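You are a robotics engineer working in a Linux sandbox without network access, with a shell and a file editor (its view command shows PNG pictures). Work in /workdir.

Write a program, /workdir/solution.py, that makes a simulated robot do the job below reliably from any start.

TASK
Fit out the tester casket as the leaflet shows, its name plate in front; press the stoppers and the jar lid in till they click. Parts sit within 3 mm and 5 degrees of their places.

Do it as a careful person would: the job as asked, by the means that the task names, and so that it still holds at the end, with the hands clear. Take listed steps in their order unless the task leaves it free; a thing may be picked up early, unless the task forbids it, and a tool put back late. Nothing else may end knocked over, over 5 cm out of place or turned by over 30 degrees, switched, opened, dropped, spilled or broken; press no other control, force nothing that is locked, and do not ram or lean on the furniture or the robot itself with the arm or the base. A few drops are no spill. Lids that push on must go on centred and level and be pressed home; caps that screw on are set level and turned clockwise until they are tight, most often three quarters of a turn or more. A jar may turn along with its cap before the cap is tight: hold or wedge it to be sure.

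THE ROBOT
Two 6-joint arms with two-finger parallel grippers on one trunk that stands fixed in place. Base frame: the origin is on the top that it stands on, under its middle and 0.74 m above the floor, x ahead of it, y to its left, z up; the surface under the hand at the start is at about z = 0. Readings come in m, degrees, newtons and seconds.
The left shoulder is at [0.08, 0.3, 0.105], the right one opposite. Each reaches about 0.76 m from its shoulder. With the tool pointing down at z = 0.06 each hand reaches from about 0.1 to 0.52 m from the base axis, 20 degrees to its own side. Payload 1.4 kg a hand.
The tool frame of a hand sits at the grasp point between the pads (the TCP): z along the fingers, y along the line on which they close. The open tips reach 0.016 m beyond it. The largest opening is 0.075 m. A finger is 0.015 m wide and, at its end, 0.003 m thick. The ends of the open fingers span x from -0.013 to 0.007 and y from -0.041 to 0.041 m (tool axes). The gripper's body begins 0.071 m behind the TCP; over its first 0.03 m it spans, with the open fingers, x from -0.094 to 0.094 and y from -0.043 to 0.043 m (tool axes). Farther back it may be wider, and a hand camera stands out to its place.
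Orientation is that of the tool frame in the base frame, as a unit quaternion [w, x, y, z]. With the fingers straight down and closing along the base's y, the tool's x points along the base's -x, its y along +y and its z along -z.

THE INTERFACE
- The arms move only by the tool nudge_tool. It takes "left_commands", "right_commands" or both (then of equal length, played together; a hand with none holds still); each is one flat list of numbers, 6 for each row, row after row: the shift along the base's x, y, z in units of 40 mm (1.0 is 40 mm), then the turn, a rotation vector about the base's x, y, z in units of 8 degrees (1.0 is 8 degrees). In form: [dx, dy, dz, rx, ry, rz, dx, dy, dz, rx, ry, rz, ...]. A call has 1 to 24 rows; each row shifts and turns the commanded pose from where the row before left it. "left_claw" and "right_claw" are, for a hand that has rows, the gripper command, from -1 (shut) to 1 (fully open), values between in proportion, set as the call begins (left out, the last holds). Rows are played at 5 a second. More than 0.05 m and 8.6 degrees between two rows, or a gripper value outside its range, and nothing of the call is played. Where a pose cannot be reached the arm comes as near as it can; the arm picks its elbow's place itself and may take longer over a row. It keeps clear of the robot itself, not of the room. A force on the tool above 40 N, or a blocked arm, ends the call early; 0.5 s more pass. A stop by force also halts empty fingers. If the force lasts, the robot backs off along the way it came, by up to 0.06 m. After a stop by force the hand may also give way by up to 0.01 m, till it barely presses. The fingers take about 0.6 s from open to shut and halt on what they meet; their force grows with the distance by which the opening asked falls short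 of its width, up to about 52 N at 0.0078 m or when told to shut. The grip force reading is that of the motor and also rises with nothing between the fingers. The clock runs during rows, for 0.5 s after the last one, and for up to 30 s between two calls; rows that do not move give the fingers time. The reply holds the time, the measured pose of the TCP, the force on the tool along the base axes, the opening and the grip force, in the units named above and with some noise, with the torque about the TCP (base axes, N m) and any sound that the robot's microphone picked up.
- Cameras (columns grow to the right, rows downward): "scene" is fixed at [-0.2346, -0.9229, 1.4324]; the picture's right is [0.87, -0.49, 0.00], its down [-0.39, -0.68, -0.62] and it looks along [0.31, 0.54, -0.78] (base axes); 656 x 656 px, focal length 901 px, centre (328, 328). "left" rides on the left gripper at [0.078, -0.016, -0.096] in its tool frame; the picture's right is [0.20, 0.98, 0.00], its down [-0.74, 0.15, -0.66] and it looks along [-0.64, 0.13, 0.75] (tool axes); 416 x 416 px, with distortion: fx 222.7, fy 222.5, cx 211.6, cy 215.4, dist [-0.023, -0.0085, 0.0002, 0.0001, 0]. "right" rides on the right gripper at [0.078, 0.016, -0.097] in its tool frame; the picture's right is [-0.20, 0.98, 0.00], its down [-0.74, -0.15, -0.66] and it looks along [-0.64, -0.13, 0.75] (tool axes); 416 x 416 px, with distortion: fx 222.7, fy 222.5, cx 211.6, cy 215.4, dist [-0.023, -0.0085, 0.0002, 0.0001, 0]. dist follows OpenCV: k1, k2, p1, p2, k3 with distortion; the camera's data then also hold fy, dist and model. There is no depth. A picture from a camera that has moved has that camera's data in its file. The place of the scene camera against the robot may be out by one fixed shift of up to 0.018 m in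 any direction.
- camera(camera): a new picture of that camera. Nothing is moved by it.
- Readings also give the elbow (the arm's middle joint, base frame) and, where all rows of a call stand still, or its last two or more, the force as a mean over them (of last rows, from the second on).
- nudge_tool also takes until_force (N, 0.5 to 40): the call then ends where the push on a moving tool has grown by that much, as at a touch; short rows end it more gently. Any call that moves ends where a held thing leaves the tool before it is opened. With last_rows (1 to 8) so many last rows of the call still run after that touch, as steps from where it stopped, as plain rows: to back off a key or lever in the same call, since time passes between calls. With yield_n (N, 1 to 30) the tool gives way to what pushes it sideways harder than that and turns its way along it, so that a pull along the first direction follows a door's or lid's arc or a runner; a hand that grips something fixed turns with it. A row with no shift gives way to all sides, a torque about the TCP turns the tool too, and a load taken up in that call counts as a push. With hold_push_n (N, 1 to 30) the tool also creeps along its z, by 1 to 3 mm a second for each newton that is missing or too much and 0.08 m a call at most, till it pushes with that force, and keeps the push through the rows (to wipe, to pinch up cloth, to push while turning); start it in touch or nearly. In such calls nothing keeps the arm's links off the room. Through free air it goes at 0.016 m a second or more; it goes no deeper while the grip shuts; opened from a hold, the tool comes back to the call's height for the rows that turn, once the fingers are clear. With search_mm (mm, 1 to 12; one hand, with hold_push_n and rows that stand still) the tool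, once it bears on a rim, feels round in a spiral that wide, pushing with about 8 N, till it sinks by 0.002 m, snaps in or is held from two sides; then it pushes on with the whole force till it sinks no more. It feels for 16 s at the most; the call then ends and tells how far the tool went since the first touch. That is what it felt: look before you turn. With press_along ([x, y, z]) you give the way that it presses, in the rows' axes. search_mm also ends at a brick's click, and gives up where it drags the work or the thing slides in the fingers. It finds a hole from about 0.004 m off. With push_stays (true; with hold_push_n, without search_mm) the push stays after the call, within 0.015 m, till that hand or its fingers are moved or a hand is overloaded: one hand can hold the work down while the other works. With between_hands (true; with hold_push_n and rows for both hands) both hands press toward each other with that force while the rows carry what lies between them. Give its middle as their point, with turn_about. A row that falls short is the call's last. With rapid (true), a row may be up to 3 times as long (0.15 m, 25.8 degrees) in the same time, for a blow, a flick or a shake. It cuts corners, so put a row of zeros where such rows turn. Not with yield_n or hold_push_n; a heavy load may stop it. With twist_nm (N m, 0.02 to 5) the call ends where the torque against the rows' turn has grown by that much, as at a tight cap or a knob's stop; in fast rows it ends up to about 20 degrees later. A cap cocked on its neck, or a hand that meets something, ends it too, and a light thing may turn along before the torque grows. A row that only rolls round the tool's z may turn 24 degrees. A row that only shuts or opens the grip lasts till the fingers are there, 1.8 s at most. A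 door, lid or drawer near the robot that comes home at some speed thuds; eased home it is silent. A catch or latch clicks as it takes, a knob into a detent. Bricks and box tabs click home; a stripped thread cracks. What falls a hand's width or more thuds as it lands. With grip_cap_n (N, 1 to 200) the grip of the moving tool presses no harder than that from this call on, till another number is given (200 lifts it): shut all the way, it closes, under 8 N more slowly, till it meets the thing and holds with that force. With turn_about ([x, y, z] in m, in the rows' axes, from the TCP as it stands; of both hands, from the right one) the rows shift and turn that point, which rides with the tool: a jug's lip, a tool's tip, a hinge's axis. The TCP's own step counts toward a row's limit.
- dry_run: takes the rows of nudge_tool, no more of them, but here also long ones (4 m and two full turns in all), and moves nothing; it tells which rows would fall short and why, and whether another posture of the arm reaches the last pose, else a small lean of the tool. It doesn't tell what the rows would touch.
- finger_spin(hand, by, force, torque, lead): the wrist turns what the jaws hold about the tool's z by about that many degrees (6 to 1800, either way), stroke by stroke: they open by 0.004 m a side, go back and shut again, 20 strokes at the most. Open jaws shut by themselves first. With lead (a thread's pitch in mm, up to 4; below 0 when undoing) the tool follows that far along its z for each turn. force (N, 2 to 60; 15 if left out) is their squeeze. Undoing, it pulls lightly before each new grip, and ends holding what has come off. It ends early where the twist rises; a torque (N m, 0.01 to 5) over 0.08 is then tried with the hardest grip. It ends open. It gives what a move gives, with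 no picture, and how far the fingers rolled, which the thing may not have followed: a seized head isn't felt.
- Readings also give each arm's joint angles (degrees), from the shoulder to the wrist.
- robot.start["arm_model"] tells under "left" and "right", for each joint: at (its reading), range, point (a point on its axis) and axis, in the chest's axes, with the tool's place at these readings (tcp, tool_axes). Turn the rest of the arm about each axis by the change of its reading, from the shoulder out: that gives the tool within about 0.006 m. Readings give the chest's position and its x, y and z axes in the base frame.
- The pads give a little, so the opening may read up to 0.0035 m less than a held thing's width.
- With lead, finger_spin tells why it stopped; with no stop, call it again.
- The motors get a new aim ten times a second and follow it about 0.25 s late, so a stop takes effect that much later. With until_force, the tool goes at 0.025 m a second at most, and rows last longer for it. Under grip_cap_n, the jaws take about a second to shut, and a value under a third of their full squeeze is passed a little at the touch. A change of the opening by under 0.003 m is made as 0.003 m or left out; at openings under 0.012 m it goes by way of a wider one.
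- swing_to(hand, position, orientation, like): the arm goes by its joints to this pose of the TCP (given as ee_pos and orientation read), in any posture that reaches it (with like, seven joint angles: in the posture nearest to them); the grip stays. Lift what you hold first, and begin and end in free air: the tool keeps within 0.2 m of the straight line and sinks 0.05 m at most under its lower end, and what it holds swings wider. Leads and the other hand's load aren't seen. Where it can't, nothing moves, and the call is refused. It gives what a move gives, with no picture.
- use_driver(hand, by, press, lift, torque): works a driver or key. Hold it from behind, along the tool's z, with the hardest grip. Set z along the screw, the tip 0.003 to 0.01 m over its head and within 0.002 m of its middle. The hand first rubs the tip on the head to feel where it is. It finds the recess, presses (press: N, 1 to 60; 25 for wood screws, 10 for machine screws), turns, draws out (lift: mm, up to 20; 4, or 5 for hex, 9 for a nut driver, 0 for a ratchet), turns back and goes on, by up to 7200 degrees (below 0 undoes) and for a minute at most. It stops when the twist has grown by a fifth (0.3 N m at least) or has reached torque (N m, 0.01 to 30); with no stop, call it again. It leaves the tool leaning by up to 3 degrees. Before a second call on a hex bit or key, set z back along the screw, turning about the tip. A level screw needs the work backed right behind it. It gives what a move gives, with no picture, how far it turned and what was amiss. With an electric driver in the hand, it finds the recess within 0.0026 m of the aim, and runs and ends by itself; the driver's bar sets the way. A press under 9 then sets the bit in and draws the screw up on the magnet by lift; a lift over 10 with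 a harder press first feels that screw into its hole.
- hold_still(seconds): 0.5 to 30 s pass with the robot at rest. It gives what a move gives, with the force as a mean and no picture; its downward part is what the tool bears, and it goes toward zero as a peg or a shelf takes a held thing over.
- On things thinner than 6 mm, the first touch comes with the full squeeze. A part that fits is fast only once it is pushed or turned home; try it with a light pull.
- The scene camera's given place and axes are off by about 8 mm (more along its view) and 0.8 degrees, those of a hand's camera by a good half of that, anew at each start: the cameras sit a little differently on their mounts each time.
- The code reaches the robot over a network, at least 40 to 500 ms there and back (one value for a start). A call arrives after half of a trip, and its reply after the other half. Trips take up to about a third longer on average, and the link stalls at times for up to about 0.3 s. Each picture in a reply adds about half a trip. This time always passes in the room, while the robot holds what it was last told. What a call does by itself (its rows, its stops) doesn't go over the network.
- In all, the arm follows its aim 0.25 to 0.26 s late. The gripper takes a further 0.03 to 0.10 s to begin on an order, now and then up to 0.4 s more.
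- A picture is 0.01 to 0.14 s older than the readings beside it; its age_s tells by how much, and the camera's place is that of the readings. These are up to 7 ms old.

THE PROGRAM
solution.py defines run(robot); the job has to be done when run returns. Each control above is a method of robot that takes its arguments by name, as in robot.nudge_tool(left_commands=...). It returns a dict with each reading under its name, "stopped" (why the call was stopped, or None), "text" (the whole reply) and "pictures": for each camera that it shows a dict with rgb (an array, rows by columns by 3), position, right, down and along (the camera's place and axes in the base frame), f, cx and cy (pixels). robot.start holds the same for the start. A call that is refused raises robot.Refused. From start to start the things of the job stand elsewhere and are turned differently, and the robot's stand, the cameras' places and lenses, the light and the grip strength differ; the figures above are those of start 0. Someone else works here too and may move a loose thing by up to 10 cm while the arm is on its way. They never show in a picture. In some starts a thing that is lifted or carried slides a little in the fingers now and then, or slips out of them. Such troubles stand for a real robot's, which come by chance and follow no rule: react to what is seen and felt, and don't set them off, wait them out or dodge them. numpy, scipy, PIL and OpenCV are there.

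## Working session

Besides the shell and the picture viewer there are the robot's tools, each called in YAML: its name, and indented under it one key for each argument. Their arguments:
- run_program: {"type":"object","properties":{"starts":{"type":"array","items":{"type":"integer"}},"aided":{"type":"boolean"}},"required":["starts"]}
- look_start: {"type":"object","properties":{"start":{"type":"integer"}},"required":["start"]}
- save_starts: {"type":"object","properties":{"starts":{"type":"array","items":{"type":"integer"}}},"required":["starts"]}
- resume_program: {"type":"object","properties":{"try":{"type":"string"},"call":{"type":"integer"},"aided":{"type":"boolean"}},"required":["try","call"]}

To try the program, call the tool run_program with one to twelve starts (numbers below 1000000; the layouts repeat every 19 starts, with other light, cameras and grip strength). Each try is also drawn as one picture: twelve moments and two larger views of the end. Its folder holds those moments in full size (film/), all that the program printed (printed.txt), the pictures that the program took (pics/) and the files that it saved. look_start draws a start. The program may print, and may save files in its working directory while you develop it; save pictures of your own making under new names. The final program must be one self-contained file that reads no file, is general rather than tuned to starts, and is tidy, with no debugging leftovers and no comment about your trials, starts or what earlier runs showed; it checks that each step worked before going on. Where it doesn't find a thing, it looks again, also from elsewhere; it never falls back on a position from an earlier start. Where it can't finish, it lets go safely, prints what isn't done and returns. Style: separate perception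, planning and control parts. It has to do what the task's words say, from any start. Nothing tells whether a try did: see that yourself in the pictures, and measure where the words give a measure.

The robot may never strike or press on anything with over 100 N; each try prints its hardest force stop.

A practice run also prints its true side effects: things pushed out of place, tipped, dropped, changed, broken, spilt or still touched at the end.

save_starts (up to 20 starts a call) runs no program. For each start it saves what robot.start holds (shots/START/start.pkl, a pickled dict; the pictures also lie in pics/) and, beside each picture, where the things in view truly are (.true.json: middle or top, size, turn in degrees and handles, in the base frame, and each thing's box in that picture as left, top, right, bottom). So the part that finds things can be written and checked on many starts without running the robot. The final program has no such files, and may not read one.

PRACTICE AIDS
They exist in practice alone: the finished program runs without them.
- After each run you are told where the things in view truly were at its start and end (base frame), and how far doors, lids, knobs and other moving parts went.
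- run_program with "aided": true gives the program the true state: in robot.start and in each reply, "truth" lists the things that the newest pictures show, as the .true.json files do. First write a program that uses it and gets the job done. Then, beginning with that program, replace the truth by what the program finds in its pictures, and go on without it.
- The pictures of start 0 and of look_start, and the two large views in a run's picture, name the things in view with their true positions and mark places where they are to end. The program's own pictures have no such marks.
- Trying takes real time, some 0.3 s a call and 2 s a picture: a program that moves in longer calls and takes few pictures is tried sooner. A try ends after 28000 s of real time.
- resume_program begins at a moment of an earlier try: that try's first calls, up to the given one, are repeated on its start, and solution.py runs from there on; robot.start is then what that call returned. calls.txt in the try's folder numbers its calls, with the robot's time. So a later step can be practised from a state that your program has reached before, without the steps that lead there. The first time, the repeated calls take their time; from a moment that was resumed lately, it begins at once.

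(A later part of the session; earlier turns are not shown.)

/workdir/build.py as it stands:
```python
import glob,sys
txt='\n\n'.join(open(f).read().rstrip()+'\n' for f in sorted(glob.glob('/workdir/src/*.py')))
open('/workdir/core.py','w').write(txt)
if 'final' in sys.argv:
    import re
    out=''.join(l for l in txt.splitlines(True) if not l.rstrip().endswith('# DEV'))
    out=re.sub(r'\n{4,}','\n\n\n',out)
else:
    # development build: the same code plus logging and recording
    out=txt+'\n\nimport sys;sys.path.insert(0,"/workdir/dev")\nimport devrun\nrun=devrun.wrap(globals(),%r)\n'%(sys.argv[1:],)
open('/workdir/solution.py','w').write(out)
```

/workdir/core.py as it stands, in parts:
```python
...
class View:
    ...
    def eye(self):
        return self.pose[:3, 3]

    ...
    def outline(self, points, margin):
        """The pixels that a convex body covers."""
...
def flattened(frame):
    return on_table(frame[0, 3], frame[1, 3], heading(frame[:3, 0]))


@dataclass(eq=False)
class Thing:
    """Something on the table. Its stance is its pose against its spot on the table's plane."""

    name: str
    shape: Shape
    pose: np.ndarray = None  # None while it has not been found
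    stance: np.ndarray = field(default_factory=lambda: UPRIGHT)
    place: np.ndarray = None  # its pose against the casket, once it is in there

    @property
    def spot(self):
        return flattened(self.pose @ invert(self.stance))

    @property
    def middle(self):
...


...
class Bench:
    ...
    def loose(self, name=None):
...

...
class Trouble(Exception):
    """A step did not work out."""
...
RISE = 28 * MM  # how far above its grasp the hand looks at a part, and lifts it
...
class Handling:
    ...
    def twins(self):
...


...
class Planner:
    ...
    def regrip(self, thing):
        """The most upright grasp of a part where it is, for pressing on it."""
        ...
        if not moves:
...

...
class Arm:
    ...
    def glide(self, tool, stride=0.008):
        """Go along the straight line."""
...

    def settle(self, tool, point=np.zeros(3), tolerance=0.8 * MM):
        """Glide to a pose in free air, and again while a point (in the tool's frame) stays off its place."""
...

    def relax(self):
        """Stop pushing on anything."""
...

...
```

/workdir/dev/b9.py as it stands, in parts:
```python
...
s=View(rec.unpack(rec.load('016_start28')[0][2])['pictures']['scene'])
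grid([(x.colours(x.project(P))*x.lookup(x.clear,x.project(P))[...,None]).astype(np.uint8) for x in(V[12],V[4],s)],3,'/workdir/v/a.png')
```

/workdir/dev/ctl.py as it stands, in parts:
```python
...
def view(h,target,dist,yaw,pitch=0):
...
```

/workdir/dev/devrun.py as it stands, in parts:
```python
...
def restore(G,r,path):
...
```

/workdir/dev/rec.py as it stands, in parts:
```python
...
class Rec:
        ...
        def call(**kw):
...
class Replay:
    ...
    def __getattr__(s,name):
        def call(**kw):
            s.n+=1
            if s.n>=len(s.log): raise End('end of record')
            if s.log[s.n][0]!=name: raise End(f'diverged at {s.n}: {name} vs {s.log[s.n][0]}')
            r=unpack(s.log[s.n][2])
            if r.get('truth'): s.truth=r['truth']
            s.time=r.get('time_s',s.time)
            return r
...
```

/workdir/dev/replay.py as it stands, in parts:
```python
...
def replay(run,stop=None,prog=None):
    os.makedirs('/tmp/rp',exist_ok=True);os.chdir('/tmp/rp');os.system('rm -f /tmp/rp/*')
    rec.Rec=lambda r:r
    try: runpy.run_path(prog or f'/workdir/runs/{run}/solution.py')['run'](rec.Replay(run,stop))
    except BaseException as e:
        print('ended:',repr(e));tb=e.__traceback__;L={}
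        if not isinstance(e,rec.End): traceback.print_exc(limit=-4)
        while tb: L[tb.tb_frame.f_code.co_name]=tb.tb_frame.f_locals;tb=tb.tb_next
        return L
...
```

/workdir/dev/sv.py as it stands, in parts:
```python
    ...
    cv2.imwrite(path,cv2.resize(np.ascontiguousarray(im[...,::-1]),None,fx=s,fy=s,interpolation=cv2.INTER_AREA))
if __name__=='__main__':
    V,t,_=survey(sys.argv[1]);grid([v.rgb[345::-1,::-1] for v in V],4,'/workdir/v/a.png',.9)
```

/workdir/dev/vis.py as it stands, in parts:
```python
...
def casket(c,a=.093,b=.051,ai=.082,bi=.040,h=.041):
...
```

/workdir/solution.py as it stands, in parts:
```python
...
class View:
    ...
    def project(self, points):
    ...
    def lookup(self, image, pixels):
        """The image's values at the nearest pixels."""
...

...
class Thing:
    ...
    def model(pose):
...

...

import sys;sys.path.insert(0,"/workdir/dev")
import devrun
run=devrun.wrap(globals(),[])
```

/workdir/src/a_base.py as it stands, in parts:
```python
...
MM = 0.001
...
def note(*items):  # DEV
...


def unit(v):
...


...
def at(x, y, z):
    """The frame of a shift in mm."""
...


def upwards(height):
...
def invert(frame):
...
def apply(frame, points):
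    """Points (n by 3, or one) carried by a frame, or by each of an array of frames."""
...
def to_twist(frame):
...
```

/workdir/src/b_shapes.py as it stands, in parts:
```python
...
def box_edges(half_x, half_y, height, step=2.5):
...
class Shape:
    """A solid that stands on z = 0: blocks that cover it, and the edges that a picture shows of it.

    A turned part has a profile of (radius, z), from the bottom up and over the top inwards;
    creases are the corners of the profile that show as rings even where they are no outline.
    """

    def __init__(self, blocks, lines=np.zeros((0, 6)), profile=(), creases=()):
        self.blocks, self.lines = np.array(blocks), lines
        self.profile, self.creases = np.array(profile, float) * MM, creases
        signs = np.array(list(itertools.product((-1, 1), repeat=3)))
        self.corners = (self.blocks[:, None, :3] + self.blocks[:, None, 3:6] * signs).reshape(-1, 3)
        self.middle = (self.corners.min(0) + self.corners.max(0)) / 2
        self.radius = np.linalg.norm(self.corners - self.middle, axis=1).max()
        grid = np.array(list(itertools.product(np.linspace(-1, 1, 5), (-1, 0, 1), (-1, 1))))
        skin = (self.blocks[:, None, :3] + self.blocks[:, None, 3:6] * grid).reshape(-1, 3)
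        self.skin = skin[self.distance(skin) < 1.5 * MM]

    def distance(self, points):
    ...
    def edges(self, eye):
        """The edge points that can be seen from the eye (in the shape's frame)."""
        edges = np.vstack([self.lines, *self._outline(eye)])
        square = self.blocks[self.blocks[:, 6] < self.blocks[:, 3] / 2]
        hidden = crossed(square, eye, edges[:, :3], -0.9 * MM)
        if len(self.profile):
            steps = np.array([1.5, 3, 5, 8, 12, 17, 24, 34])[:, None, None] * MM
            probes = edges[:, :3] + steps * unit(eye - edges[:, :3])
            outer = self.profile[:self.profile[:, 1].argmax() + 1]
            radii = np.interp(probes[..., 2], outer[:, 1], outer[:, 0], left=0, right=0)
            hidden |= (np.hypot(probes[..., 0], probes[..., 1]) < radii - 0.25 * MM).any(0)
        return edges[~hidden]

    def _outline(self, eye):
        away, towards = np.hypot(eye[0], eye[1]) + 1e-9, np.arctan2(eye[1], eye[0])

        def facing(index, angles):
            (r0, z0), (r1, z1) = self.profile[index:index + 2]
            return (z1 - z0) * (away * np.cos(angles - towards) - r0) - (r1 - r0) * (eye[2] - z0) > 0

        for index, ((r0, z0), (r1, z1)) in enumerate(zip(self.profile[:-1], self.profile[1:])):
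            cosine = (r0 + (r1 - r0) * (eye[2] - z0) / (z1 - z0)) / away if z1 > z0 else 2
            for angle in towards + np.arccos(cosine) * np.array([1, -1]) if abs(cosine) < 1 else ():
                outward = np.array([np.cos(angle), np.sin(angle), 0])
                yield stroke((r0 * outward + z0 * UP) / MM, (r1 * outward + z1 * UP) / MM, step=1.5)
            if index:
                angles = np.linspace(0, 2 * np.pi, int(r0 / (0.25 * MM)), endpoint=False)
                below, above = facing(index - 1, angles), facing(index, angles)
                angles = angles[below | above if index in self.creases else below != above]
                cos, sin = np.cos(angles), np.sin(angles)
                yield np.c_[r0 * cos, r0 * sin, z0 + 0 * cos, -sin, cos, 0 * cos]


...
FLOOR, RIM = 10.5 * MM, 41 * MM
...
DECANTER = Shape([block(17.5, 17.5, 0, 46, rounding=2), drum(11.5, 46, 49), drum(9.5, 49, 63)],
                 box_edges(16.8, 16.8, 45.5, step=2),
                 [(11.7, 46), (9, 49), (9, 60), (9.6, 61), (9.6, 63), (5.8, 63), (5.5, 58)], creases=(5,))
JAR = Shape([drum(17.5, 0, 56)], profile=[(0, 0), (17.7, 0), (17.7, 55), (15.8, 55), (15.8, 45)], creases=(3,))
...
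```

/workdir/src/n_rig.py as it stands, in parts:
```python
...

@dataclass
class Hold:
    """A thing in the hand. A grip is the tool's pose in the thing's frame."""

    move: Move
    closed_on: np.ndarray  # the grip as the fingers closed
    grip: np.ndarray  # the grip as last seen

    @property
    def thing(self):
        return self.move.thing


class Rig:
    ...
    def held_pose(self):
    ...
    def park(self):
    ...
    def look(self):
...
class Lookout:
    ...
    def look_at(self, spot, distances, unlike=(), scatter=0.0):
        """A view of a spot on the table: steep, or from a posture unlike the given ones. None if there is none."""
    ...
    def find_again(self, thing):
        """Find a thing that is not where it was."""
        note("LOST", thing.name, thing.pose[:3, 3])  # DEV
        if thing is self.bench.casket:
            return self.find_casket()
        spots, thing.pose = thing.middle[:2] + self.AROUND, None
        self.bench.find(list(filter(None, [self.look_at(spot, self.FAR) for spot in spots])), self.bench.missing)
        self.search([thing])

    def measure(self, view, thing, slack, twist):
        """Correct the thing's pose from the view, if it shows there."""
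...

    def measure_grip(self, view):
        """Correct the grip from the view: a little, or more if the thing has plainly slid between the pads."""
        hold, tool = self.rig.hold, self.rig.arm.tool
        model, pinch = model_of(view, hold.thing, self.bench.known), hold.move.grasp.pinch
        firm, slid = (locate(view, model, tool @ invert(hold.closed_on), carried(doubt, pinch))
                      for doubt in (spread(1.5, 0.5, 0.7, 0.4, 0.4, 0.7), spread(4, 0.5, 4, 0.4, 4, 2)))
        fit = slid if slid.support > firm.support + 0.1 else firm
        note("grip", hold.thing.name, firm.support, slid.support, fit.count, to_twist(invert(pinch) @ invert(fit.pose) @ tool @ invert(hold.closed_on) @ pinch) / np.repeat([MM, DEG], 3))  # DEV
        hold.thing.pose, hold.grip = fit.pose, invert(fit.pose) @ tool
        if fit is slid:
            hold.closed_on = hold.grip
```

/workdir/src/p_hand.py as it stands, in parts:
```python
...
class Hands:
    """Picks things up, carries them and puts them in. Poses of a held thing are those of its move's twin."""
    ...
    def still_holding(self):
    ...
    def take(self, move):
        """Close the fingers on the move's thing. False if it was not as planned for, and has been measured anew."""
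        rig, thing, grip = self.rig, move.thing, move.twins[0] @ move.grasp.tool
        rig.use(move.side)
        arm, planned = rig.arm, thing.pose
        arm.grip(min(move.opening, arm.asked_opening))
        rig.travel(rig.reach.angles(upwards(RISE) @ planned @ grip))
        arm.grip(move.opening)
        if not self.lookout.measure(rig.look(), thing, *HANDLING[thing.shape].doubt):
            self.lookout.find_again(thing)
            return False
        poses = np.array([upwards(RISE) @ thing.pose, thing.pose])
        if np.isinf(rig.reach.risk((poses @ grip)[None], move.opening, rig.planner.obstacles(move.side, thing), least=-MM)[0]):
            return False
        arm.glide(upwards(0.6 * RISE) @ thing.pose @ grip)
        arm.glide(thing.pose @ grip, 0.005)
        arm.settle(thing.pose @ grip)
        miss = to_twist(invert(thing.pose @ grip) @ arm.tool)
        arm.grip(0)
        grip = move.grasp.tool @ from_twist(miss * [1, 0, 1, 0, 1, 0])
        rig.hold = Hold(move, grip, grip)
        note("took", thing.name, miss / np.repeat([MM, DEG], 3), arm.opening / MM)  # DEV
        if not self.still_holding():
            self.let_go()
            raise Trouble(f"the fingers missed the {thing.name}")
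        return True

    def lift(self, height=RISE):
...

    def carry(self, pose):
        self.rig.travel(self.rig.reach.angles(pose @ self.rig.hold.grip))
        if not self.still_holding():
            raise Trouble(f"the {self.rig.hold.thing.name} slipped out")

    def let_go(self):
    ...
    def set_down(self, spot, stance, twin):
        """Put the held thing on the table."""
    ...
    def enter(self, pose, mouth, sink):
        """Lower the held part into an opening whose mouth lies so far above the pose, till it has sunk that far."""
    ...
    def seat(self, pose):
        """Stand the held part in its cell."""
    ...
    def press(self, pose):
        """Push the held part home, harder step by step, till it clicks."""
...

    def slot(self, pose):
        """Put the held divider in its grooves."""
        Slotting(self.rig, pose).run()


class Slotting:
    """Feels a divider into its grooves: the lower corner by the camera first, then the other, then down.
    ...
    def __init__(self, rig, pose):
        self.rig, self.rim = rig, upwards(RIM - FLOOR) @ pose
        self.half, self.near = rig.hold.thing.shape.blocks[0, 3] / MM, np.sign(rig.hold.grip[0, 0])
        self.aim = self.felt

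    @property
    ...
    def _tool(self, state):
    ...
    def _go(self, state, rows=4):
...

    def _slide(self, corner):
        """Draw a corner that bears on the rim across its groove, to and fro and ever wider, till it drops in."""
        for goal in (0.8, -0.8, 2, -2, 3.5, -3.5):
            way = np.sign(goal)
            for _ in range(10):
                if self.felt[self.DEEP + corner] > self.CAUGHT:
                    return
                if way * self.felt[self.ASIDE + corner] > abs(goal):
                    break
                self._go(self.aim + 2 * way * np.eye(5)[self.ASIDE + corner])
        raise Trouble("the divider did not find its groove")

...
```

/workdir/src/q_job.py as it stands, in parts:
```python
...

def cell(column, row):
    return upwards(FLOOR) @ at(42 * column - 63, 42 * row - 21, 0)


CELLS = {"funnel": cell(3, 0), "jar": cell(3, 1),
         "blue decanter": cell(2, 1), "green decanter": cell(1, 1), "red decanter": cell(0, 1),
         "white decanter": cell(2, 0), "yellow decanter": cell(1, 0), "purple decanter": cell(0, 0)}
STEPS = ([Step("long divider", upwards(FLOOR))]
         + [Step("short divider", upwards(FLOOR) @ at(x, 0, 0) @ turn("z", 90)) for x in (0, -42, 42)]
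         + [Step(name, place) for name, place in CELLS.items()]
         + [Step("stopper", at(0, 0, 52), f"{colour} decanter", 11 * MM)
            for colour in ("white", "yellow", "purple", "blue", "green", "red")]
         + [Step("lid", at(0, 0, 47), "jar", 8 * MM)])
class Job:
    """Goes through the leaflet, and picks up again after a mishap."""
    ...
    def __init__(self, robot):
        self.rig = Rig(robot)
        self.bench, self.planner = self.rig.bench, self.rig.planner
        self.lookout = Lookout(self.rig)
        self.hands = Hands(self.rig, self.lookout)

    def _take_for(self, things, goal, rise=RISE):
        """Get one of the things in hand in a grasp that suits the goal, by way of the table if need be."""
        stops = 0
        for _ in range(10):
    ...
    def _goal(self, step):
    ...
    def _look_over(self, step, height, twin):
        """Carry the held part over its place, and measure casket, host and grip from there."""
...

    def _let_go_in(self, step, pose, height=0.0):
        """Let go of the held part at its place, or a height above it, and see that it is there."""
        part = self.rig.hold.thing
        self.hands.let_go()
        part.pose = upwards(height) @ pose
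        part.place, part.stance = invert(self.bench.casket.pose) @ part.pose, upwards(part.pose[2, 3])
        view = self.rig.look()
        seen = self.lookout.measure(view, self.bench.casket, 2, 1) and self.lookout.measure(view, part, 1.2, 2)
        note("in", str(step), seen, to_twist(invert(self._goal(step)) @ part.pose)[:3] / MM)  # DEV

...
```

```bash
cd /workdir && cut -c1-170 runs/017_start8/log.txt | grep -v "^[0-9]* find" | head -175; grep -c find runs/017_start8/log.txt
```

```text
5 spot [0.431 0.033] 0.88 0.95 374
5 sight left 0.95 374 1.08 [-0.0 0.0 2.9]
8 fingers 0.98
8 sight left 0.94 256 1.53 [4.0 -2.2 1.2]
11 sight left 0.92 393 2.78 [0.6 0.3 -1.3]
13 sight left 0.88 376 1.70 [0.469 0.117 -0.399]
15 fingers 0.93
15 sight left 0.92 318 4.31 [1.7 0.2 -0.5]
17 sight left 0.98 342 1.35 [0.399 0.560 -0.194]
19 sight left 0.95 310 3.18 [0.8 -0.4 1.0]
42 sight right 0.98 416 2.22 [-3.8 1.3 8.9]
44 fingers 1.00
44 sight right 0.93 282 1.17 [-0.8 -1.1 0.3]
47 sight right 0.92 316 0.96 [-1.2 -0.4 0.2]
50 sight right 0.96 323 1.32 [-0.111 0.642 -0.370]
53 fingers 0.98
53 sight right 0.86 360 1.49 [-0.216 -0.616 -0.175]
55 sight right 0.84 394 0.76 [0.101 -0.151 -0.142]
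57 sight right 0.93 329 1.38 [0.195 0.308 0.333]
74 rack [0.6 0.9]
74 plate 1 0.00 0.00
74 plate -1 0.00 6.00
74 plan green decanter left 1.63 False tilt 0.00 [0.275 0.048] [0.310 0.045]
78 measure green decanter 0.72 248 [0.108 -0.732 -0.308] [0.0 -0.1 3.1] |T [0.274 0.048 0.032] -153 0
84 took green decanter [-0.1 0.1 0.0 -0.1 -0.1 0.0] 17.30
89 grip green decanter 0.57 0.69 184 [1.3 -0.3 -4.4 0.5 -0.0 -0.9] |T [0.312 0.045 0.060] -4 1
91 set down green decanter [-0.6 -0.3 -3.5]
94 plan stopper left 2.18 False tilt 90.00 [0.230 0.080] [0.174 0.138]
97 measure stopper 0.87 76 [-0.192 0.297 -0.255] [-0.728 -0.015 0.000] |T 
104 took stopper [-0.1 -0.3 0.0 0.0 -0.0 0.0] 16.00
107 grip stopper 0.79 0.92 36 [2.4 -0.2 -2.2 -0.0 -1.3 0.8] |T [0.159 0.150 0.036] 46 90
109 set down stopper [-1.2 1.2 -2.5]
112 plan casket left 0.13 True tilt 0.00 [0.417 0.043] [0.210 0.000]
115 measure casket 0.94 200 [0.713 -0.309 -0.462] [0.057 0.106 -0.124] |T [0.417 0.043 0.021] 75 0
121 took casket [-0.1 0.2 -0.4 -0.1 -0.1 0.1] 11.00
126 grip casket 0.88 0.90 147 [0.5 0.2 0.3 0.3 -0.2 0.3] |T [0.216 -0.004 0.042] -89 2
128 set down casket [1.9 -3.3 -0.6]
134 sight left 0.03 241 2.84 [-3.6 -0.0 -0.1]
134 spot [0.215 -0.003] 0.95 0.98 306
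134 sight left 0.98 306 1.49 [0.0 -0.0 0.9]
136 fingers 1.00
136 sight left 0.96 271 0.83 [-0.337 0.038 0.091]
139 sight left 0.95 347 2.50 [1.3 0.9 -0.5]
141 sight left 0.90 397 1.57 [-0.133 -0.440 0.058]
143 fingers 0.94
143 sight left 0.95 300 1.87 [0.473 -0.359 0.409]
146 sight right 0.96 306 2.56 [-0.0 1.6 -0.8]
148 fingers 0.95
148 sight right 0.93 274 1.19 [-0.573 -0.034 -0.255]
151 sight right 0.92 398 2.46 [-1.3 0.6 -0.5]
153 sight right 0.87 415 0.91 [-0.129 0.068 0.084]
155 fingers 0.97
155 sight right 0.89 207 2.09 [-1.5 0.3 0.3]
155 plate 1 0.99 1.00
155 plate -1 0.00 1.00
155 casket [1.5 2.4 0.0 0.0 0.0 -0.2]
155 STEP long divider (t 341 cpu 26)
155 plan long divider right 0.88 True tilt 0.00 [0.475 -0.177] [0.212 -0.002]
159 measure long divider 0.91 161 [1.7 -2.5 -0.6] [-0.008 0.041 -0.227] |T [0.477 -0.180 0.022] -78 0
165 took long divider [-0.3 -0.3 0.5 0.0 -0.0 -0.1] 3.10
169 grip long divider 0.87 0.85 75 [0.5 0.2 0.2 0.4 -0.0 0.2] |T [0.212 -0.003 0.076] 90 1
169 measure casket 0.85 277 [0.660 0.595 0.327] [0.045 -0.304 0.019] |T [0.212 -0.003 0.021] -90 0
171 slot [-0.5 -0.5 5.5 -6.5 -1.5] [0.2 0.7 6.4 -5.3 -1.0]
172 slot [0.2 0.2 6.0 -6.0 3.0] [-0.4 -0.2 6.3 -6.4 1.0]
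173 slot [0.2 -0.3 8.0 6.0 3.0] [0.1 -0.4 7.9 5.8 1.8]
174 slot [0.1 -0.4 9.0 9.0 0.5] [0.8 0.8 8.2 8.0 0.2]
175 slot [0.1 -0.4 16.1 16.1 0.5] [0.4 0.3 16.1 17.1 0.9]
176 slot [0.1 -0.4 24.1 24.1 0.0] [-0.2 -1.0 24.1 24.6 1.1]
177 slot [0.1 -0.4 32.1 32.1 0.0] [0.1 -0.2 30.4 31.4 0.8]
178 slot [0.1 -0.4 33.0 33.0 0.0] [0.3 -0.1 31.3 31.3 0.5]
182 measure casket 0.80 218 [0.070 -0.218 0.320] [0.042 0.204 -0.177] |T [0.212 -0.003 0.021] -90 0
182 measure long divider 0.95 132 [0.1 -0.7 -0.9] [0.076 0.035 -0.157] |T [0.212 -0.003 0.025] 90 0
182 in long divider True [0.7 0.1 -0.9] |T [0.212 -0.003 0.025] 90 0
182 STEP short divider (t 395 cpu 27)
182 plan short divider right 1.28 True tilt 15.00 [0.417 -0.137] [0.213 -0.001]
184 measure short divider 0.77 87 [2.1 -1.8 0.2] [-0.018 -0.005 -0.243]
191 took short divider [1.0 0.1 0.8 -0.1 0.1 0.4] 3.10
195 grip short divider 0.88 0.88 25 [-0.6 0.1 0.0 0.1 -0.0 0.3]
195 measure casket 0.90 353 [-0.5 0.9 -0.4] [-0.023 0.082 0.379] |T [0.212 -0.003 0.021] -90 0
199 slot [-0.5 -0.5 5.5 -6.5 -1.5] [-0.6 -0.7 7.1 -4.8 -1.2]
200 slot [-0.6 -0.6 6.0 -6.0 3.0] [-0.3 -0.4 6.1 -6.4 1.9]
201 slot [-0.6 -1.1 8.0 6.0 3.0] [0.1 -0.8 7.4 5.2 1.1]
202 slot [0.1 -0.8 9.0 9.0 0.5] [-0.2 -0.9 8.9 9.1 0.4]
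203 slot [0.1 -0.8 17.0 17.0 0.5] [-0.1 -1.0 16.0 15.9 -0.3]
204 slot [0.1 -0.8 25.0 25.0 0.0] [0.1 -0.8 25.6 25.4 -0.3]
205 slot [0.1 -0.8 33.0 33.0 0.0] [-0.2 -0.9 31.2 31.3 -0.0]
206 slot [0.1 -0.8 33.0 33.0 0.0] [-0.2 -1.1 31.3 31.4 -0.0]
210 measure casket 0.87 337 [0.797 -0.515 -0.180] [0.041 -0.013 -0.233] |T [0.212 -0.003 0.021] -90 0
210 measure short divider 1.00 77 [-0.349 -0.180 0.135] [0.159 0.219 -0.274]
210 in short divider True [-0.348 -0.182 0.136]
210 STEP short divider (t 445 cpu 27)
210 plan short divider right 1.29 True tilt 15.00 [0.439 -0.240] [0.214 0.041]
212 measure short divider 0.95 76 [1.1 -0.3 0.2] [-0.029 0.051 -0.083]
219 took short divider [0.5 -0.2 0.9 0.2 0.0 -0.1] 3.10
223 grip short divider 0.72 0.72 25 [-0.4 0.0 0.1 0.2 -0.0 0.4]
223 measure casket 0.91 351 [-1.1 0.4 -0.1] [-0.121 0.053 0.192] |T [0.212 -0.003 0.021] -90 0
226 slot [-0.5 -0.5 5.5 -6.5 -1.5] [-0.4 -0.9 6.2 -5.7 -1.3]
227 slot [-0.4 -0.4 6.0 -6.0 3.0] [-0.2 -0.3 7.0 -5.4 2.2]
228 slot [-0.4 -0.9 8.0 6.0 3.0] [0.4 -0.2 7.4 4.9 1.1]
229 slot [0.4 -0.2 9.0 9.0 0.5] [0.4 -0.1 8.7 8.9 0.1]
230 slot [0.4 -0.2 16.8 16.8 0.5] [0.0 -0.7 15.9 15.8 -0.7]
231 slot [0.4 -0.2 24.8 24.8 0.0] [0.2 -0.2 25.6 25.5 -0.2]
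232 slot [0.4 -0.2 32.8 32.8 0.0] [0.3 -0.3 30.9 31.0 0.1]
233 slot [0.4 -0.2 33.0 33.0 0.0] [0.2 -0.5 31.1 31.0 -0.2]
237 measure casket 0.90 321 [0.650 -0.310 0.303] [0.091 -0.007 -0.191] |T [0.212 -0.003 0.021] -90 0
237 measure short divider 0.99 78 [-0.168 -0.111 0.110] [0.125 0.063 -0.494]
237 in short divider True [-0.167 -0.112 0.110]
237 STEP short divider (t 492 cpu 28)
237 plan short divider right 1.27 True tilt 15.00 [0.382 -0.198] [0.213 -0.043]
239 measure short divider 0.82 88 [0.6 -2.5 0.2] [-0.028 0.029 -0.346]
246 took short divider [0.4 -0.9 1.2 -0.2 0.0 0.1] 3.10
250 grip short divider 0.74 0.74 23 [0.1 -0.0 0.0 0.1 -0.0 0.3]
250 measure casket 0.91 316 [-1.4 0.8 0.3] [-0.010 0.051 0.321] |T [0.212 -0.003 0.021] -90 0
255 slot [-0.5 -0.5 5.5 -6.5 -1.5] [1.0 0.8 6.4 -6.0 -3.6]
256 slot [1.0 1.0 6.0 -6.0 3.0] [1.5 1.1 6.4 -7.1 -1.9]
257 slot [1.0 0.5 8.0 6.0 3.0] [1.7 0.9 3.7 -0.3 -2.7]
258 slot [1.0 -1.5 8.0 6.0 3.0] [2.3 -0.0 3.8 -0.3 -2.1]
259 slot [1.0 -3.5 8.0 6.0 3.0] [3.1 -0.9 3.9 -0.0 -2.1]
260 slot [1.0 -1.5 8.0 6.0 3.0] [2.6 -0.2 3.8 -0.1 -2.1]
261 slot [1.0 0.5 8.0 6.0 3.0] [1.9 1.8 3.7 -0.2 -1.7]
262 slot [1.0 2.5 8.0 6.0 3.0] [1.7 3.1 3.6 -0.1 -1.2]
263 slot [1.0 0.5 8.0 6.0 3.0] [1.9 1.9 3.7 -0.4 -2.3]
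264 slot [1.0 -1.5 8.0 6.0 3.0] [3.0 0.6 3.8 -0.3 -2.3]
265 slot [1.0 -3.5 8.0 6.0 3.0] [3.7 -0.6 3.9 -0.0 -2.4]
266 slot [1.0 -5.5 8.0 6.0 3.0] [4.3 -1.6 3.8 -0.1 -2.5]
267 slot [1.0 -7.5 8.0 6.0 3.0] [5.7 -2.7 3.8 0.0 -2.2]
268 slot [1.0 -5.5 8.0 6.0 3.0] [4.7 -1.4 3.7 -0.2 -2.6]
269 slot [1.0 -3.5 8.0 6.0 3.0] [4.3 -0.3 3.9 0.1 -2.0]
270 slot [1.0 -1.5 8.0 6.0 3.0] [3.6 1.1 3.9 0.1 -1.8]
271 slot [1.0 0.5 8.0 6.0 3.0] [2.5 2.5 3.9 -0.0 -2.1]
272 slot [1.0 2.5 8.0 6.0 3.0] [2.2 4.0 3.8 -0.1 -1.9]
273 slot [1.0 0.5 8.0 6.0 3.0] [2.7 2.6 3.8 -0.3 -2.3]
274 slot [1.0 -1.5 8.0 6.0 3.0] [3.9 1.6 3.8 -0.1 -1.8]
275 slot [1.0 -3.5 8.0 6.0 3.0] [4.6 0.3 3.9 0.0 -2.3]
276 slot [1.0 -5.5 8.0 6.0 3.0] [5.4 -0.8 3.9 -0.0 -2.4]
277 slot [1.0 -7.5 8.0 6.0 3.0] [6.2 -2.4 3.7 -0.2 -2.6]
278 slot [1.0 -9.5 8.0 6.0 3.0] [6.9 -3.1 3.8 -0.1 -2.6]
279 slot [1.0 -11.5 8.0 6.0 3.0] [7.8 -4.4 3.8 0.0 -2.8]
Traceback (most recent call last):
  File "/workdir/dev/devrun.py", line 39, in run
    else: real(r)
          ~~~~^^^
  File "solution.py", line 2066, in run
    Job(robot).run()
    ~~~~~~~~~~~~~~^^
  File "solution.py", line 2061, in run
    self.fit(step)
    ~~~~~~~~^^^^^^
  File "solution.py", line 2053, in fit
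    self.hands.slot(pose)
    ~~~~~~~~~~~~~~~^^^^^^
  File "solution.py", line 1857, in slot
    Slotting(self.rig, pose).run()
    ~~~~~~~~~~~~~~~~~~~~~~~~~~~~^^
  File "solution.py", line 1912, in run
    self._slide(1)
    ~~~~~~~~~~~^^^
  File "solution.py", line 1902, in _slide
    raise Trouble("the divider did not find its groove")
<run_path>.Trouble: the divider did not find its groove
29
```

```bash
cd /workdir && cat > dev/show.py <<'E'
"""show.py RUN call[:k] ... : replay a run offline and draw the fits made at these calls into v/a.png"""
import sys,os,glob,runpy,traceback;sys.path[:0]=['/workdir','/workdir/dev']
import numpy as np,cv2,rec,devrun
np.set_printoptions(precision=2,suppress=True,linewidth=200)
def replay(run,stop,first=None,hook=None,prog=None):
    os.makedirs('/tmp/rp',exist_ok=True);os.chdir('/tmp/rp')
    src=open(prog or f'/workdir/runs/{run}/solution.py').read().split('\nimport sys;sys.path')[0]
    import types;M=types.ModuleType('sol');sys.modules['sol']=M;G=M.__dict__;exec(compile(src,'sol','exec'),G)
    r=rec.Replay(run,stop+1)
    if hook: hook(G,r)
    states=sorted(p for p in glob.glob(f'/workdir/runs/{run}/state*.pkl') if int(p[-8:-4])<=(first or stop)-1)
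    try:
        if states:
            job,r.n=devrun.restore(G,r,states[-1].split('/runs/')[1]);r.n-=getattr(job,'n0',0);job.carry_on()
        else: G['run'](r)
    except BaseException as e:
        if not isinstance(e,rec.End): traceback.print_exc(limit=-3)
        elif 'diverged' in str(e): print(e)
        tb=e.__traceback__;L={}
        while tb: L[tb.tb_frame.f_code.co_name]=tb.tb_frame.f_locals;tb=tb.tb_next
        return G,L
    return G,{}
def crop(view,layers,size=380,text='',k=None):
    P=np.vstack([p for p,c in layers if len(p)] or [np.array([[0,0],[415,345]])]);c=(P.min(0)+P.max(0))/2;k=k or max(np.ptp(P,axis=0).max()/2+12,30);k=min(k,208)
    c=np.clip(c,k,416-k);S=size/(2*k);A=np.array([[-S,0,S*(c[0]+k)],[0,-S,S*(c[1]+k)]])
    im=cv2.warpAffine(np.ascontiguousarray(view.rgb),A,(size,size),flags=cv2.INTER_CUBIC)
    for p,col in layers:
        for q in p@A[:,:2].T+A[:,2]: cv2.circle(im,(int(q[0]*16),int(q[1]*16)),16,col,-1,cv2.LINE_AA,4)
    cv2.putText(im,text,(3,13),0,.45,(0,0,255),1);return im
def grid(ims,n=3,path='/workdir/v/a.png'):
    ims=list(ims);n=min(n,len(ims));ims+=[ims[0]*0]*(-len(ims)%n)
    cv2.imwrite(path,np.ascontiguousarray(np.vstack([np.hstack(ims[i:i+n]) for i in range(0,len(ims),n)])[...,::-1]))
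if __name__=='__main__':
    if os.path.exists('/workdir/v/a.png'): os.remove('/workdir/v/a.png')
    run=sys.argv[1];want=[tuple(map(int,a.split(':'))) for a in sys.argv[2:]];calls=[w[0] for w in want];ims=[];cnt={}
    def hook(G,r):
        loc=G['locate']
        def locate(view,model,expected,cov,*a,**k):
            f=loc(view,model,expected,cov,*a,**k);i=cnt[r.n]=cnt.get(r.n,-1)+1
            if (r.n,) in want or (r.n,i) in want:
                e=model(f.pose)[:,:3];p=view.project(G['apply'](f.pose,e));p=p[view.lookup(view.clear,p)]
                ims.append(crop(view,[(p,(0,255,0))],text=f'{r.n}:{i} {f.support:.2f}'))
            return f
        G['locate']=locate
    replay(run,max(calls),min(calls),hook);grid(ims)
E
python3 dev/show.py 017_start8 78 89 107 97
```

```text
(no output)
```

View /workdir/v/a.png

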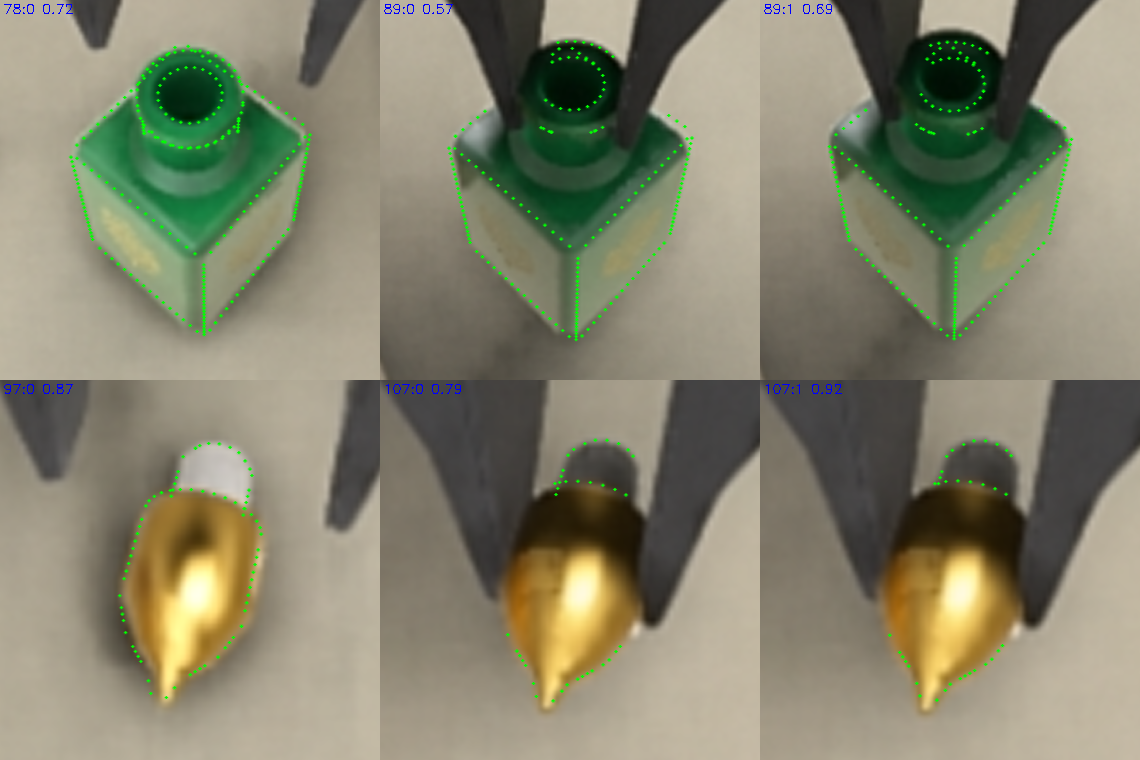

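```bash
cd /workdir && cat > dev/ed.py <<'E'
def sub(path, old, new, count=1):
    path='/workdir/src/'+path
    s=open(path).read(); assert s.count(old)>=1,(path,old); open(path,'w').write(s.replace(old,new,count))
def cut(path, start, end, new):
    path='/workdir/src/'+path
    s=open(path).read(); a=s.index(start); b=s.index(end,a) if end else len(s); open(path,'w').write(s[:a]+new+s[b:])
E
python3 - <<'E'
import sys;sys.path.insert(0,'/workdir/dev')
from ed import *
sub('b_shapes.py','''    creases are the corners of the profile that show as rings even where they are no outline.
    """

    def __init__(self, blocks, lines=np.zeros((0, 6)), profile=(), creases=()):
        self.blocks, self.lines = np.array(blocks), lines
''','''    creases are the corners of the profile that show as rings even where they are no outline.
    With a bevel, the lines are the edges of the first block, and are rounded by that radius.
    """

    def __init__(self, blocks, lines=np.zeros((0, 6)), profile=(), creases=(), bevel=0.0):
        self.blocks, self.lines, self.bevel = np.array(blocks), lines, bevel * MM
''')
sub('b_shapes.py','edges = np.vstack([self.lines, *self._outline(eye)])','edges = np.vstack([self._bevelled(eye) if self.bevel else self.lines, *self._outline(eye)])')
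sub('b_shapes.py','''    def _outline(self, eye):''','''    def _bevelled(self, eye):
        points, along = self.lines[:, :3], self.lines[:, 3:]
        outward = np.sign(points - self.blocks[0, :3]) * (np.abs(along) < 0.5)
        across = unit(np.cross(along, points - eye))
        share = (across * outward).sum(1, keepdims=True)
        normals = np.where(np.abs(share) > 1, across * np.sign(share), unit(outward))
        return np.c_[points + self.bevel * (normals - outward), along]

    def _outline(self, eye):''')
sub('b_shapes.py','box_edges(16.8, 16.8, 45.5, step=2),','box_edges(17.5, 17.5, 46, step=2),')
sub('b_shapes.py','(5.5, 58)], creases=(5,))','(5.5, 58)], creases=(5,), bevel=2.4)')
sub('n_rig.py','slid.support > firm.support + 0.1','slid.support > firm.support + 0.2')
sub('n_rig.py','''        spots, thing.pose = thing.middle[:2] + self.AROUND, None
''','''        spots, thing.pose, thing.place = thing.middle[:2] + self.AROUND, None, None
''')
sub('n_rig.py','''    def measure_grip(self, view):''','''    def check(self, part):
        """Whether a part shows in the casket where it is believed to be, from here or from nearby."""
        view, postures = self.rig.look(), []
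        while view and len(postures) < 4:
            if self.measure(view, self.bench.casket, 2, 1) and self.measure(view, part, 1.2, 2):
                return True
            view = self.look_at(part.middle[:2], self.NEAR, np.array(postures))
            postures.append(self.rig.arm.angles)
        return False

    def measure_grip(self, view):''')
cut('p_hand.py','    def _slide(self, corner):',None,'''    def _slide(self, corner, along):
        """Draw a corner that bears on the rim across its groove, to and fro and ever wider, till it drops in."""
        for goal in (0.8, -0.8, 1.8, -1.8):
            way = np.sign(goal)
            for _ in range(8):
                felt = self.felt
                if not along[0] < felt[self.ALONG] < along[1] or felt[self.DEEP:self.DEEP + corner].min(initial=9) < self.CAUGHT:
                    raise Trouble("the divider strayed from its groove")
                if felt[self.DEEP + corner] > self.CAUGHT:
                    return
                if way * felt[self.ASIDE + corner] > abs(goal):
                    break
                self._go(self.aim + 2 * way * np.eye(5)[self.ASIDE + corner])
        raise Trouble("the divider did not find its groove")

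    def _first_corner(self):
        self.aim = np.array([0, 0, -2, -14, -1.4])
        for _ in range(4):
            self.rig.arm.settle(self._tool(self.aim), self.corner, 0.7 * MM)
            self._go([0, 0, 5.5, -6.5, -1.4], 5)
            if -2.7 < self.felt[self.ALONG] < 0.3:
                break
            self._go([0, 0, -2, -14, -1.4], 2)
        self._slide(0, (-3, 0.8))
        aside = self.felt[self.ASIDE]
        self._go([aside, aside, 6.5, -5.5, 3])

    def _second_corner(self):
        aside = self.felt[self.ASIDE]
        self._go([aside, aside, 8.5, 6, 3], 6)
        self._slide(1, (-1.6, 4))

    def _down(self):
        asides = self.felt[:2]
        self._go([*asides, 9, 9, 0.5])
        for along in (0.5, -3, 4, -6, 7, 0.5):
            depth = min(self.felt[2:4].mean() + 8, 33)
            self._go([*asides, depth, depth, along])
            while depth < 33 and self.felt[2:4].mean() > depth - 5:
                depth = min(depth + 8, 33)
                self._go([*asides, depth, depth, 0])
            if self.felt[2:4].mean() > 28.5:
                return
        raise Trouble("the divider did not go down")

    def run(self):
        self._first_corner()
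        self._second_corner()
        self._down()
''')
sub('p_hand.py','''        self.aim = self.felt
''','''        self.corner = apply(invert(rig.hold.grip), [self.near * self.half * MM, 0, 0])
        self.aim = self.felt
''')
sub('p_hand.py','''    def carry(self, pose):''','''    def back_off(self):
        """After a mishap, stop pushing and rise clear of what the hand was at."""
        self.rig.arm.relax()
        with contextlib.suppress(Trouble):
            if self.rig.hold:
                self.lift(np.clip(RIM + 30 * MM - self.rig.held_pose[2, 3], 15 * MM, 50 * MM))
            else:
                self.rig.arm.glide(upwards(RISE) @ self.rig.arm.tool)

    def carry(self, pose):''')
cut('q_job.py','@dataclass\nclass Step','def cell','''@dataclass(eq=False)
class Step:
    """One step of the leaflet: which part goes where, against the casket or against the part that it closes."""

    part: str
    place: np.ndarray
    host: str = None
    mouth: float = RIM - FLOOR  # how far above its place the part meets the opening

    def __str__(self):
        return self.part + (f" of the {self.host}" if self.host else "")


''')
cut('q_job.py','    def _let_go_in(self',None,'''    def _bring_in(self, step, height, twin):
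        """Work the held part into its opening, with a new look after each miss."""
        for left in reversed(range(self.ATTEMPTS + 2)):
            try:
                pose = self._look_over(step, height, twin)
                if step.host:
                    return self.hands.enter(pose, step.mouth, 1.5 * MM)
                return self.hands.seat(pose) if step.part in CELLS else Slotting(self.rig, pose).run()
            except Trouble as trouble:
                note("TROUBLE", trouble)  # DEV
                if not left or not self.hands.still_holding():
                    raise
                self.hands.back_off()

    def _leave_in(self, step):
        """Let go of the held part where it is, and see that it stays there."""
        part, pose = self.rig.hold.thing, self.rig.held_pose
        self.hands.let_go()
        part.stance = upwards(pose[2, 3] if step.host else FLOOR)
        part.pose = flattened(pose) @ part.stance
        part.place, self.put_in[step] = invert(self.bench.casket.pose) @ part.pose, part
        if not self.lookout.check(part):
            del self.put_in[step]
            self.lookout.find_again(part)
            raise Trouble(f"the {step} is not where it was put")
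        note("in", str(step), to_twist(invert(self._goal(step)) @ part.pose)[:3] / MM)  # DEV

    def _press_home(self, step):
        part = self.put_in[step]
        move = self.planner.regrip(part)
        note("regrip", move.side, move.cost, move.grasp.tilt)  # DEV
        if not self.hands.take(move):
            if part.place is None:
                del self.put_in[step]
            raise Trouble(f"the {step} has moved")
        self.hands.press(upwards(self._goal(step)[2, 3] - part.pose[2, 3]) @ part.pose @ move.twins[0])
        self._leave_in(step)

    def fit(self, step):
        if step not in self.put_in:
            height = step.mouth + self.HEADROOM
            move = self._take_for(self.bench.loose(step.part), self._goal(step), height)
            self._bring_in(step, height, move.twins[1])
            self._leave_in(step)
        if step.host:
            self._press_home(step)

    def _recover(self):
        """Get the hand empty and clear, and learn where what it held has got to."""
        hold = self.rig.hold
        if hold is None:
            self.hands.back_off()
        elif hold.thing.place is not None:
            self.hands.let_go()
        elif self.hands.still_holding():
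            self.hands.back_off()
            self.hands.set_down(hold.thing_was @ invert(hold.thing.stance), hold.thing.stance, hold.move.twins[0])
        else:
            hold.thing.pose = self.rig.held_pose
            self.hands.let_go()
            self.lookout.find_again(hold.thing)

    def _persist(self, action, *arguments):
        for left in reversed(range(self.ATTEMPTS)):
            try:
                return action(*arguments)
            except Trouble as trouble:
                note("TROUBLE", trouble)  # DEV
                with contextlib.suppress(Trouble):
                    self._recover()
                if not left:
                    raise

    def carry_on(self):
        try:
            while self.to_do:
                note("STEP", self.to_do[0][0], self)  # DEV
                self._persist(*self.to_do[0][1:])
                del self.to_do[0]
        except Trouble as trouble:
            print(f"Stopped: {trouble}. Not done: {', '.join(name for name, *_ in self.to_do)}.")
        with contextlib.suppress(Trouble):
            if self.rig.hold:
                self.hands.let_go()
            self.rig.park()


def run(robot):
    Job(robot).carry_on()
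''')
sub('q_job.py','''        self.hands = Hands(self.rig, self.lookout)
''','''        self.hands = Hands(self.rig, self.lookout)
        self.put_in = {}
        self.to_do = [("finding the parts", self.lookout.get_bearings), ("name plate to the front", self.place_casket)]
        self.to_do += [(str(step), self.fit, step) for step in STEPS]
''')
sub('p_hand.py','''    def slot(self, pose):
        """Put the held divider in its grooves."""
        Slotting(self.rig, pose).run()


''','''
''')
sub('p_hand.py','rig.hold = Hold(move, grip, grip)','rig.hold = Hold(move, thing.pose, grip, grip)')
sub('n_rig.py','''    move: Move
''','''    move: Move
    thing_was: np.ndarray  # the pose from which it was taken
''')
E
python3 build.py && python3 -c "import core"
```

```text
(no output)
```

run_program:
  starts: [8]
  aided: true

```text
start 8: the program ran to its end; ended at 1640 s after 876 calls; force stops 0; side effects: none; picture: runs/018_start8/film.png
truly, at the start (base frame, m): tester casket middle [0.417, 0.043, 0.021], turned 75.0 degrees; long divider middle [0.477, -0.18, 0.022], turned -78.0 degrees; short divider middle [0.419, -0.139, 0.022], turned -78.0 degrees; short divider middle [0.441, -0.241, 0.022], turned -78.0 degrees; short divider middle [0.383, -0.2, 0.022], turned -78.0 degrees; red decanter middle [0.189, 0.338, 0.032], turned -12.0 degrees; green decanter middle [0.274, 0.048, 0.032], turned -153.0 degrees; blue decanter middle [0.31, 0.277, 0.032], turned -143.0 degrees; purple decanter middle [0.269, 0.199, 0.032], turned 50.0 degrees; yellow decanter middle [0.208, 0.215, 0.032], turned -90.0 degrees; white decanter middle [0.38, 0.503, 0.032], turned -166.0 degrees; oudh jar middle [0.425, 0.312, 0.028], turned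 38.0 degrees; copper funnel middle [0.585, 0.282, 0.028], turned 167.0 degrees; decanter stopper middle [0.19, -0.215, 0.009], turned 88.0 degrees; decanter stopper middle [0.247, -0.401, 0.009], turned -60.0 degrees; decanter stopper middle [0.214, 0.088, 0.009], turned -26.0 degrees
truly, at the end (base frame, m): tester casket middle [0.211, -0.002, 0.021], turned -90.0 degrees; long divider middle [0.211, -0.003, 0.025], turned 90.0 degrees; short divider middle [0.211, -0.002, 0.025], turned -180.0 degrees; short divider middle [0.211, 0.04, 0.025], turned 0.0 degrees; short divider middle [0.211, -0.044, 0.025], turned 180.0 degrees; red decanter middle [0.231, 0.06, 0.042], turned -180.0 degrees; green decanter middle [0.232, 0.019, 0.042], turned -90.0 degrees; blue decanter middle [0.231, -0.022, 0.042], turned 90.0 degrees; purple decanter middle [0.189, 0.059, 0.042], turned 90.0 degrees; yellow decanter middle [0.189, 0.017, 0.042], turned -90.0 degrees; white decanter middle [0.189, -0.022, 0.042], turned -90.0 degrees; oudh jar middle [0.232, -0.065, 0.038], turned -22.0 degrees; copper funnel middle [0.189, -0.064, 0.038], turned 34.0 degrees; decanter stopper middle [0.232, 0.02, 0.081], turned -21.0 degrees; decanter stopper middle [0.289, 0.05, 0.009], turned -94.0 degrees; decanter stopper middle [0.189, 0.059, 0.079], turned 14.0 degrees
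Stopped: the fingers missed the stopper. Not done: stopper of the red decanter, lid of the jar.
830 TROUBLE the stopper did not click
845 TROUBLE the fingers missed the stopper
859 TROUBLE the fingers missed the stopper
873 TROUBLE the fingers missed the stopper
calls 876 t 1640 cpu 85
```

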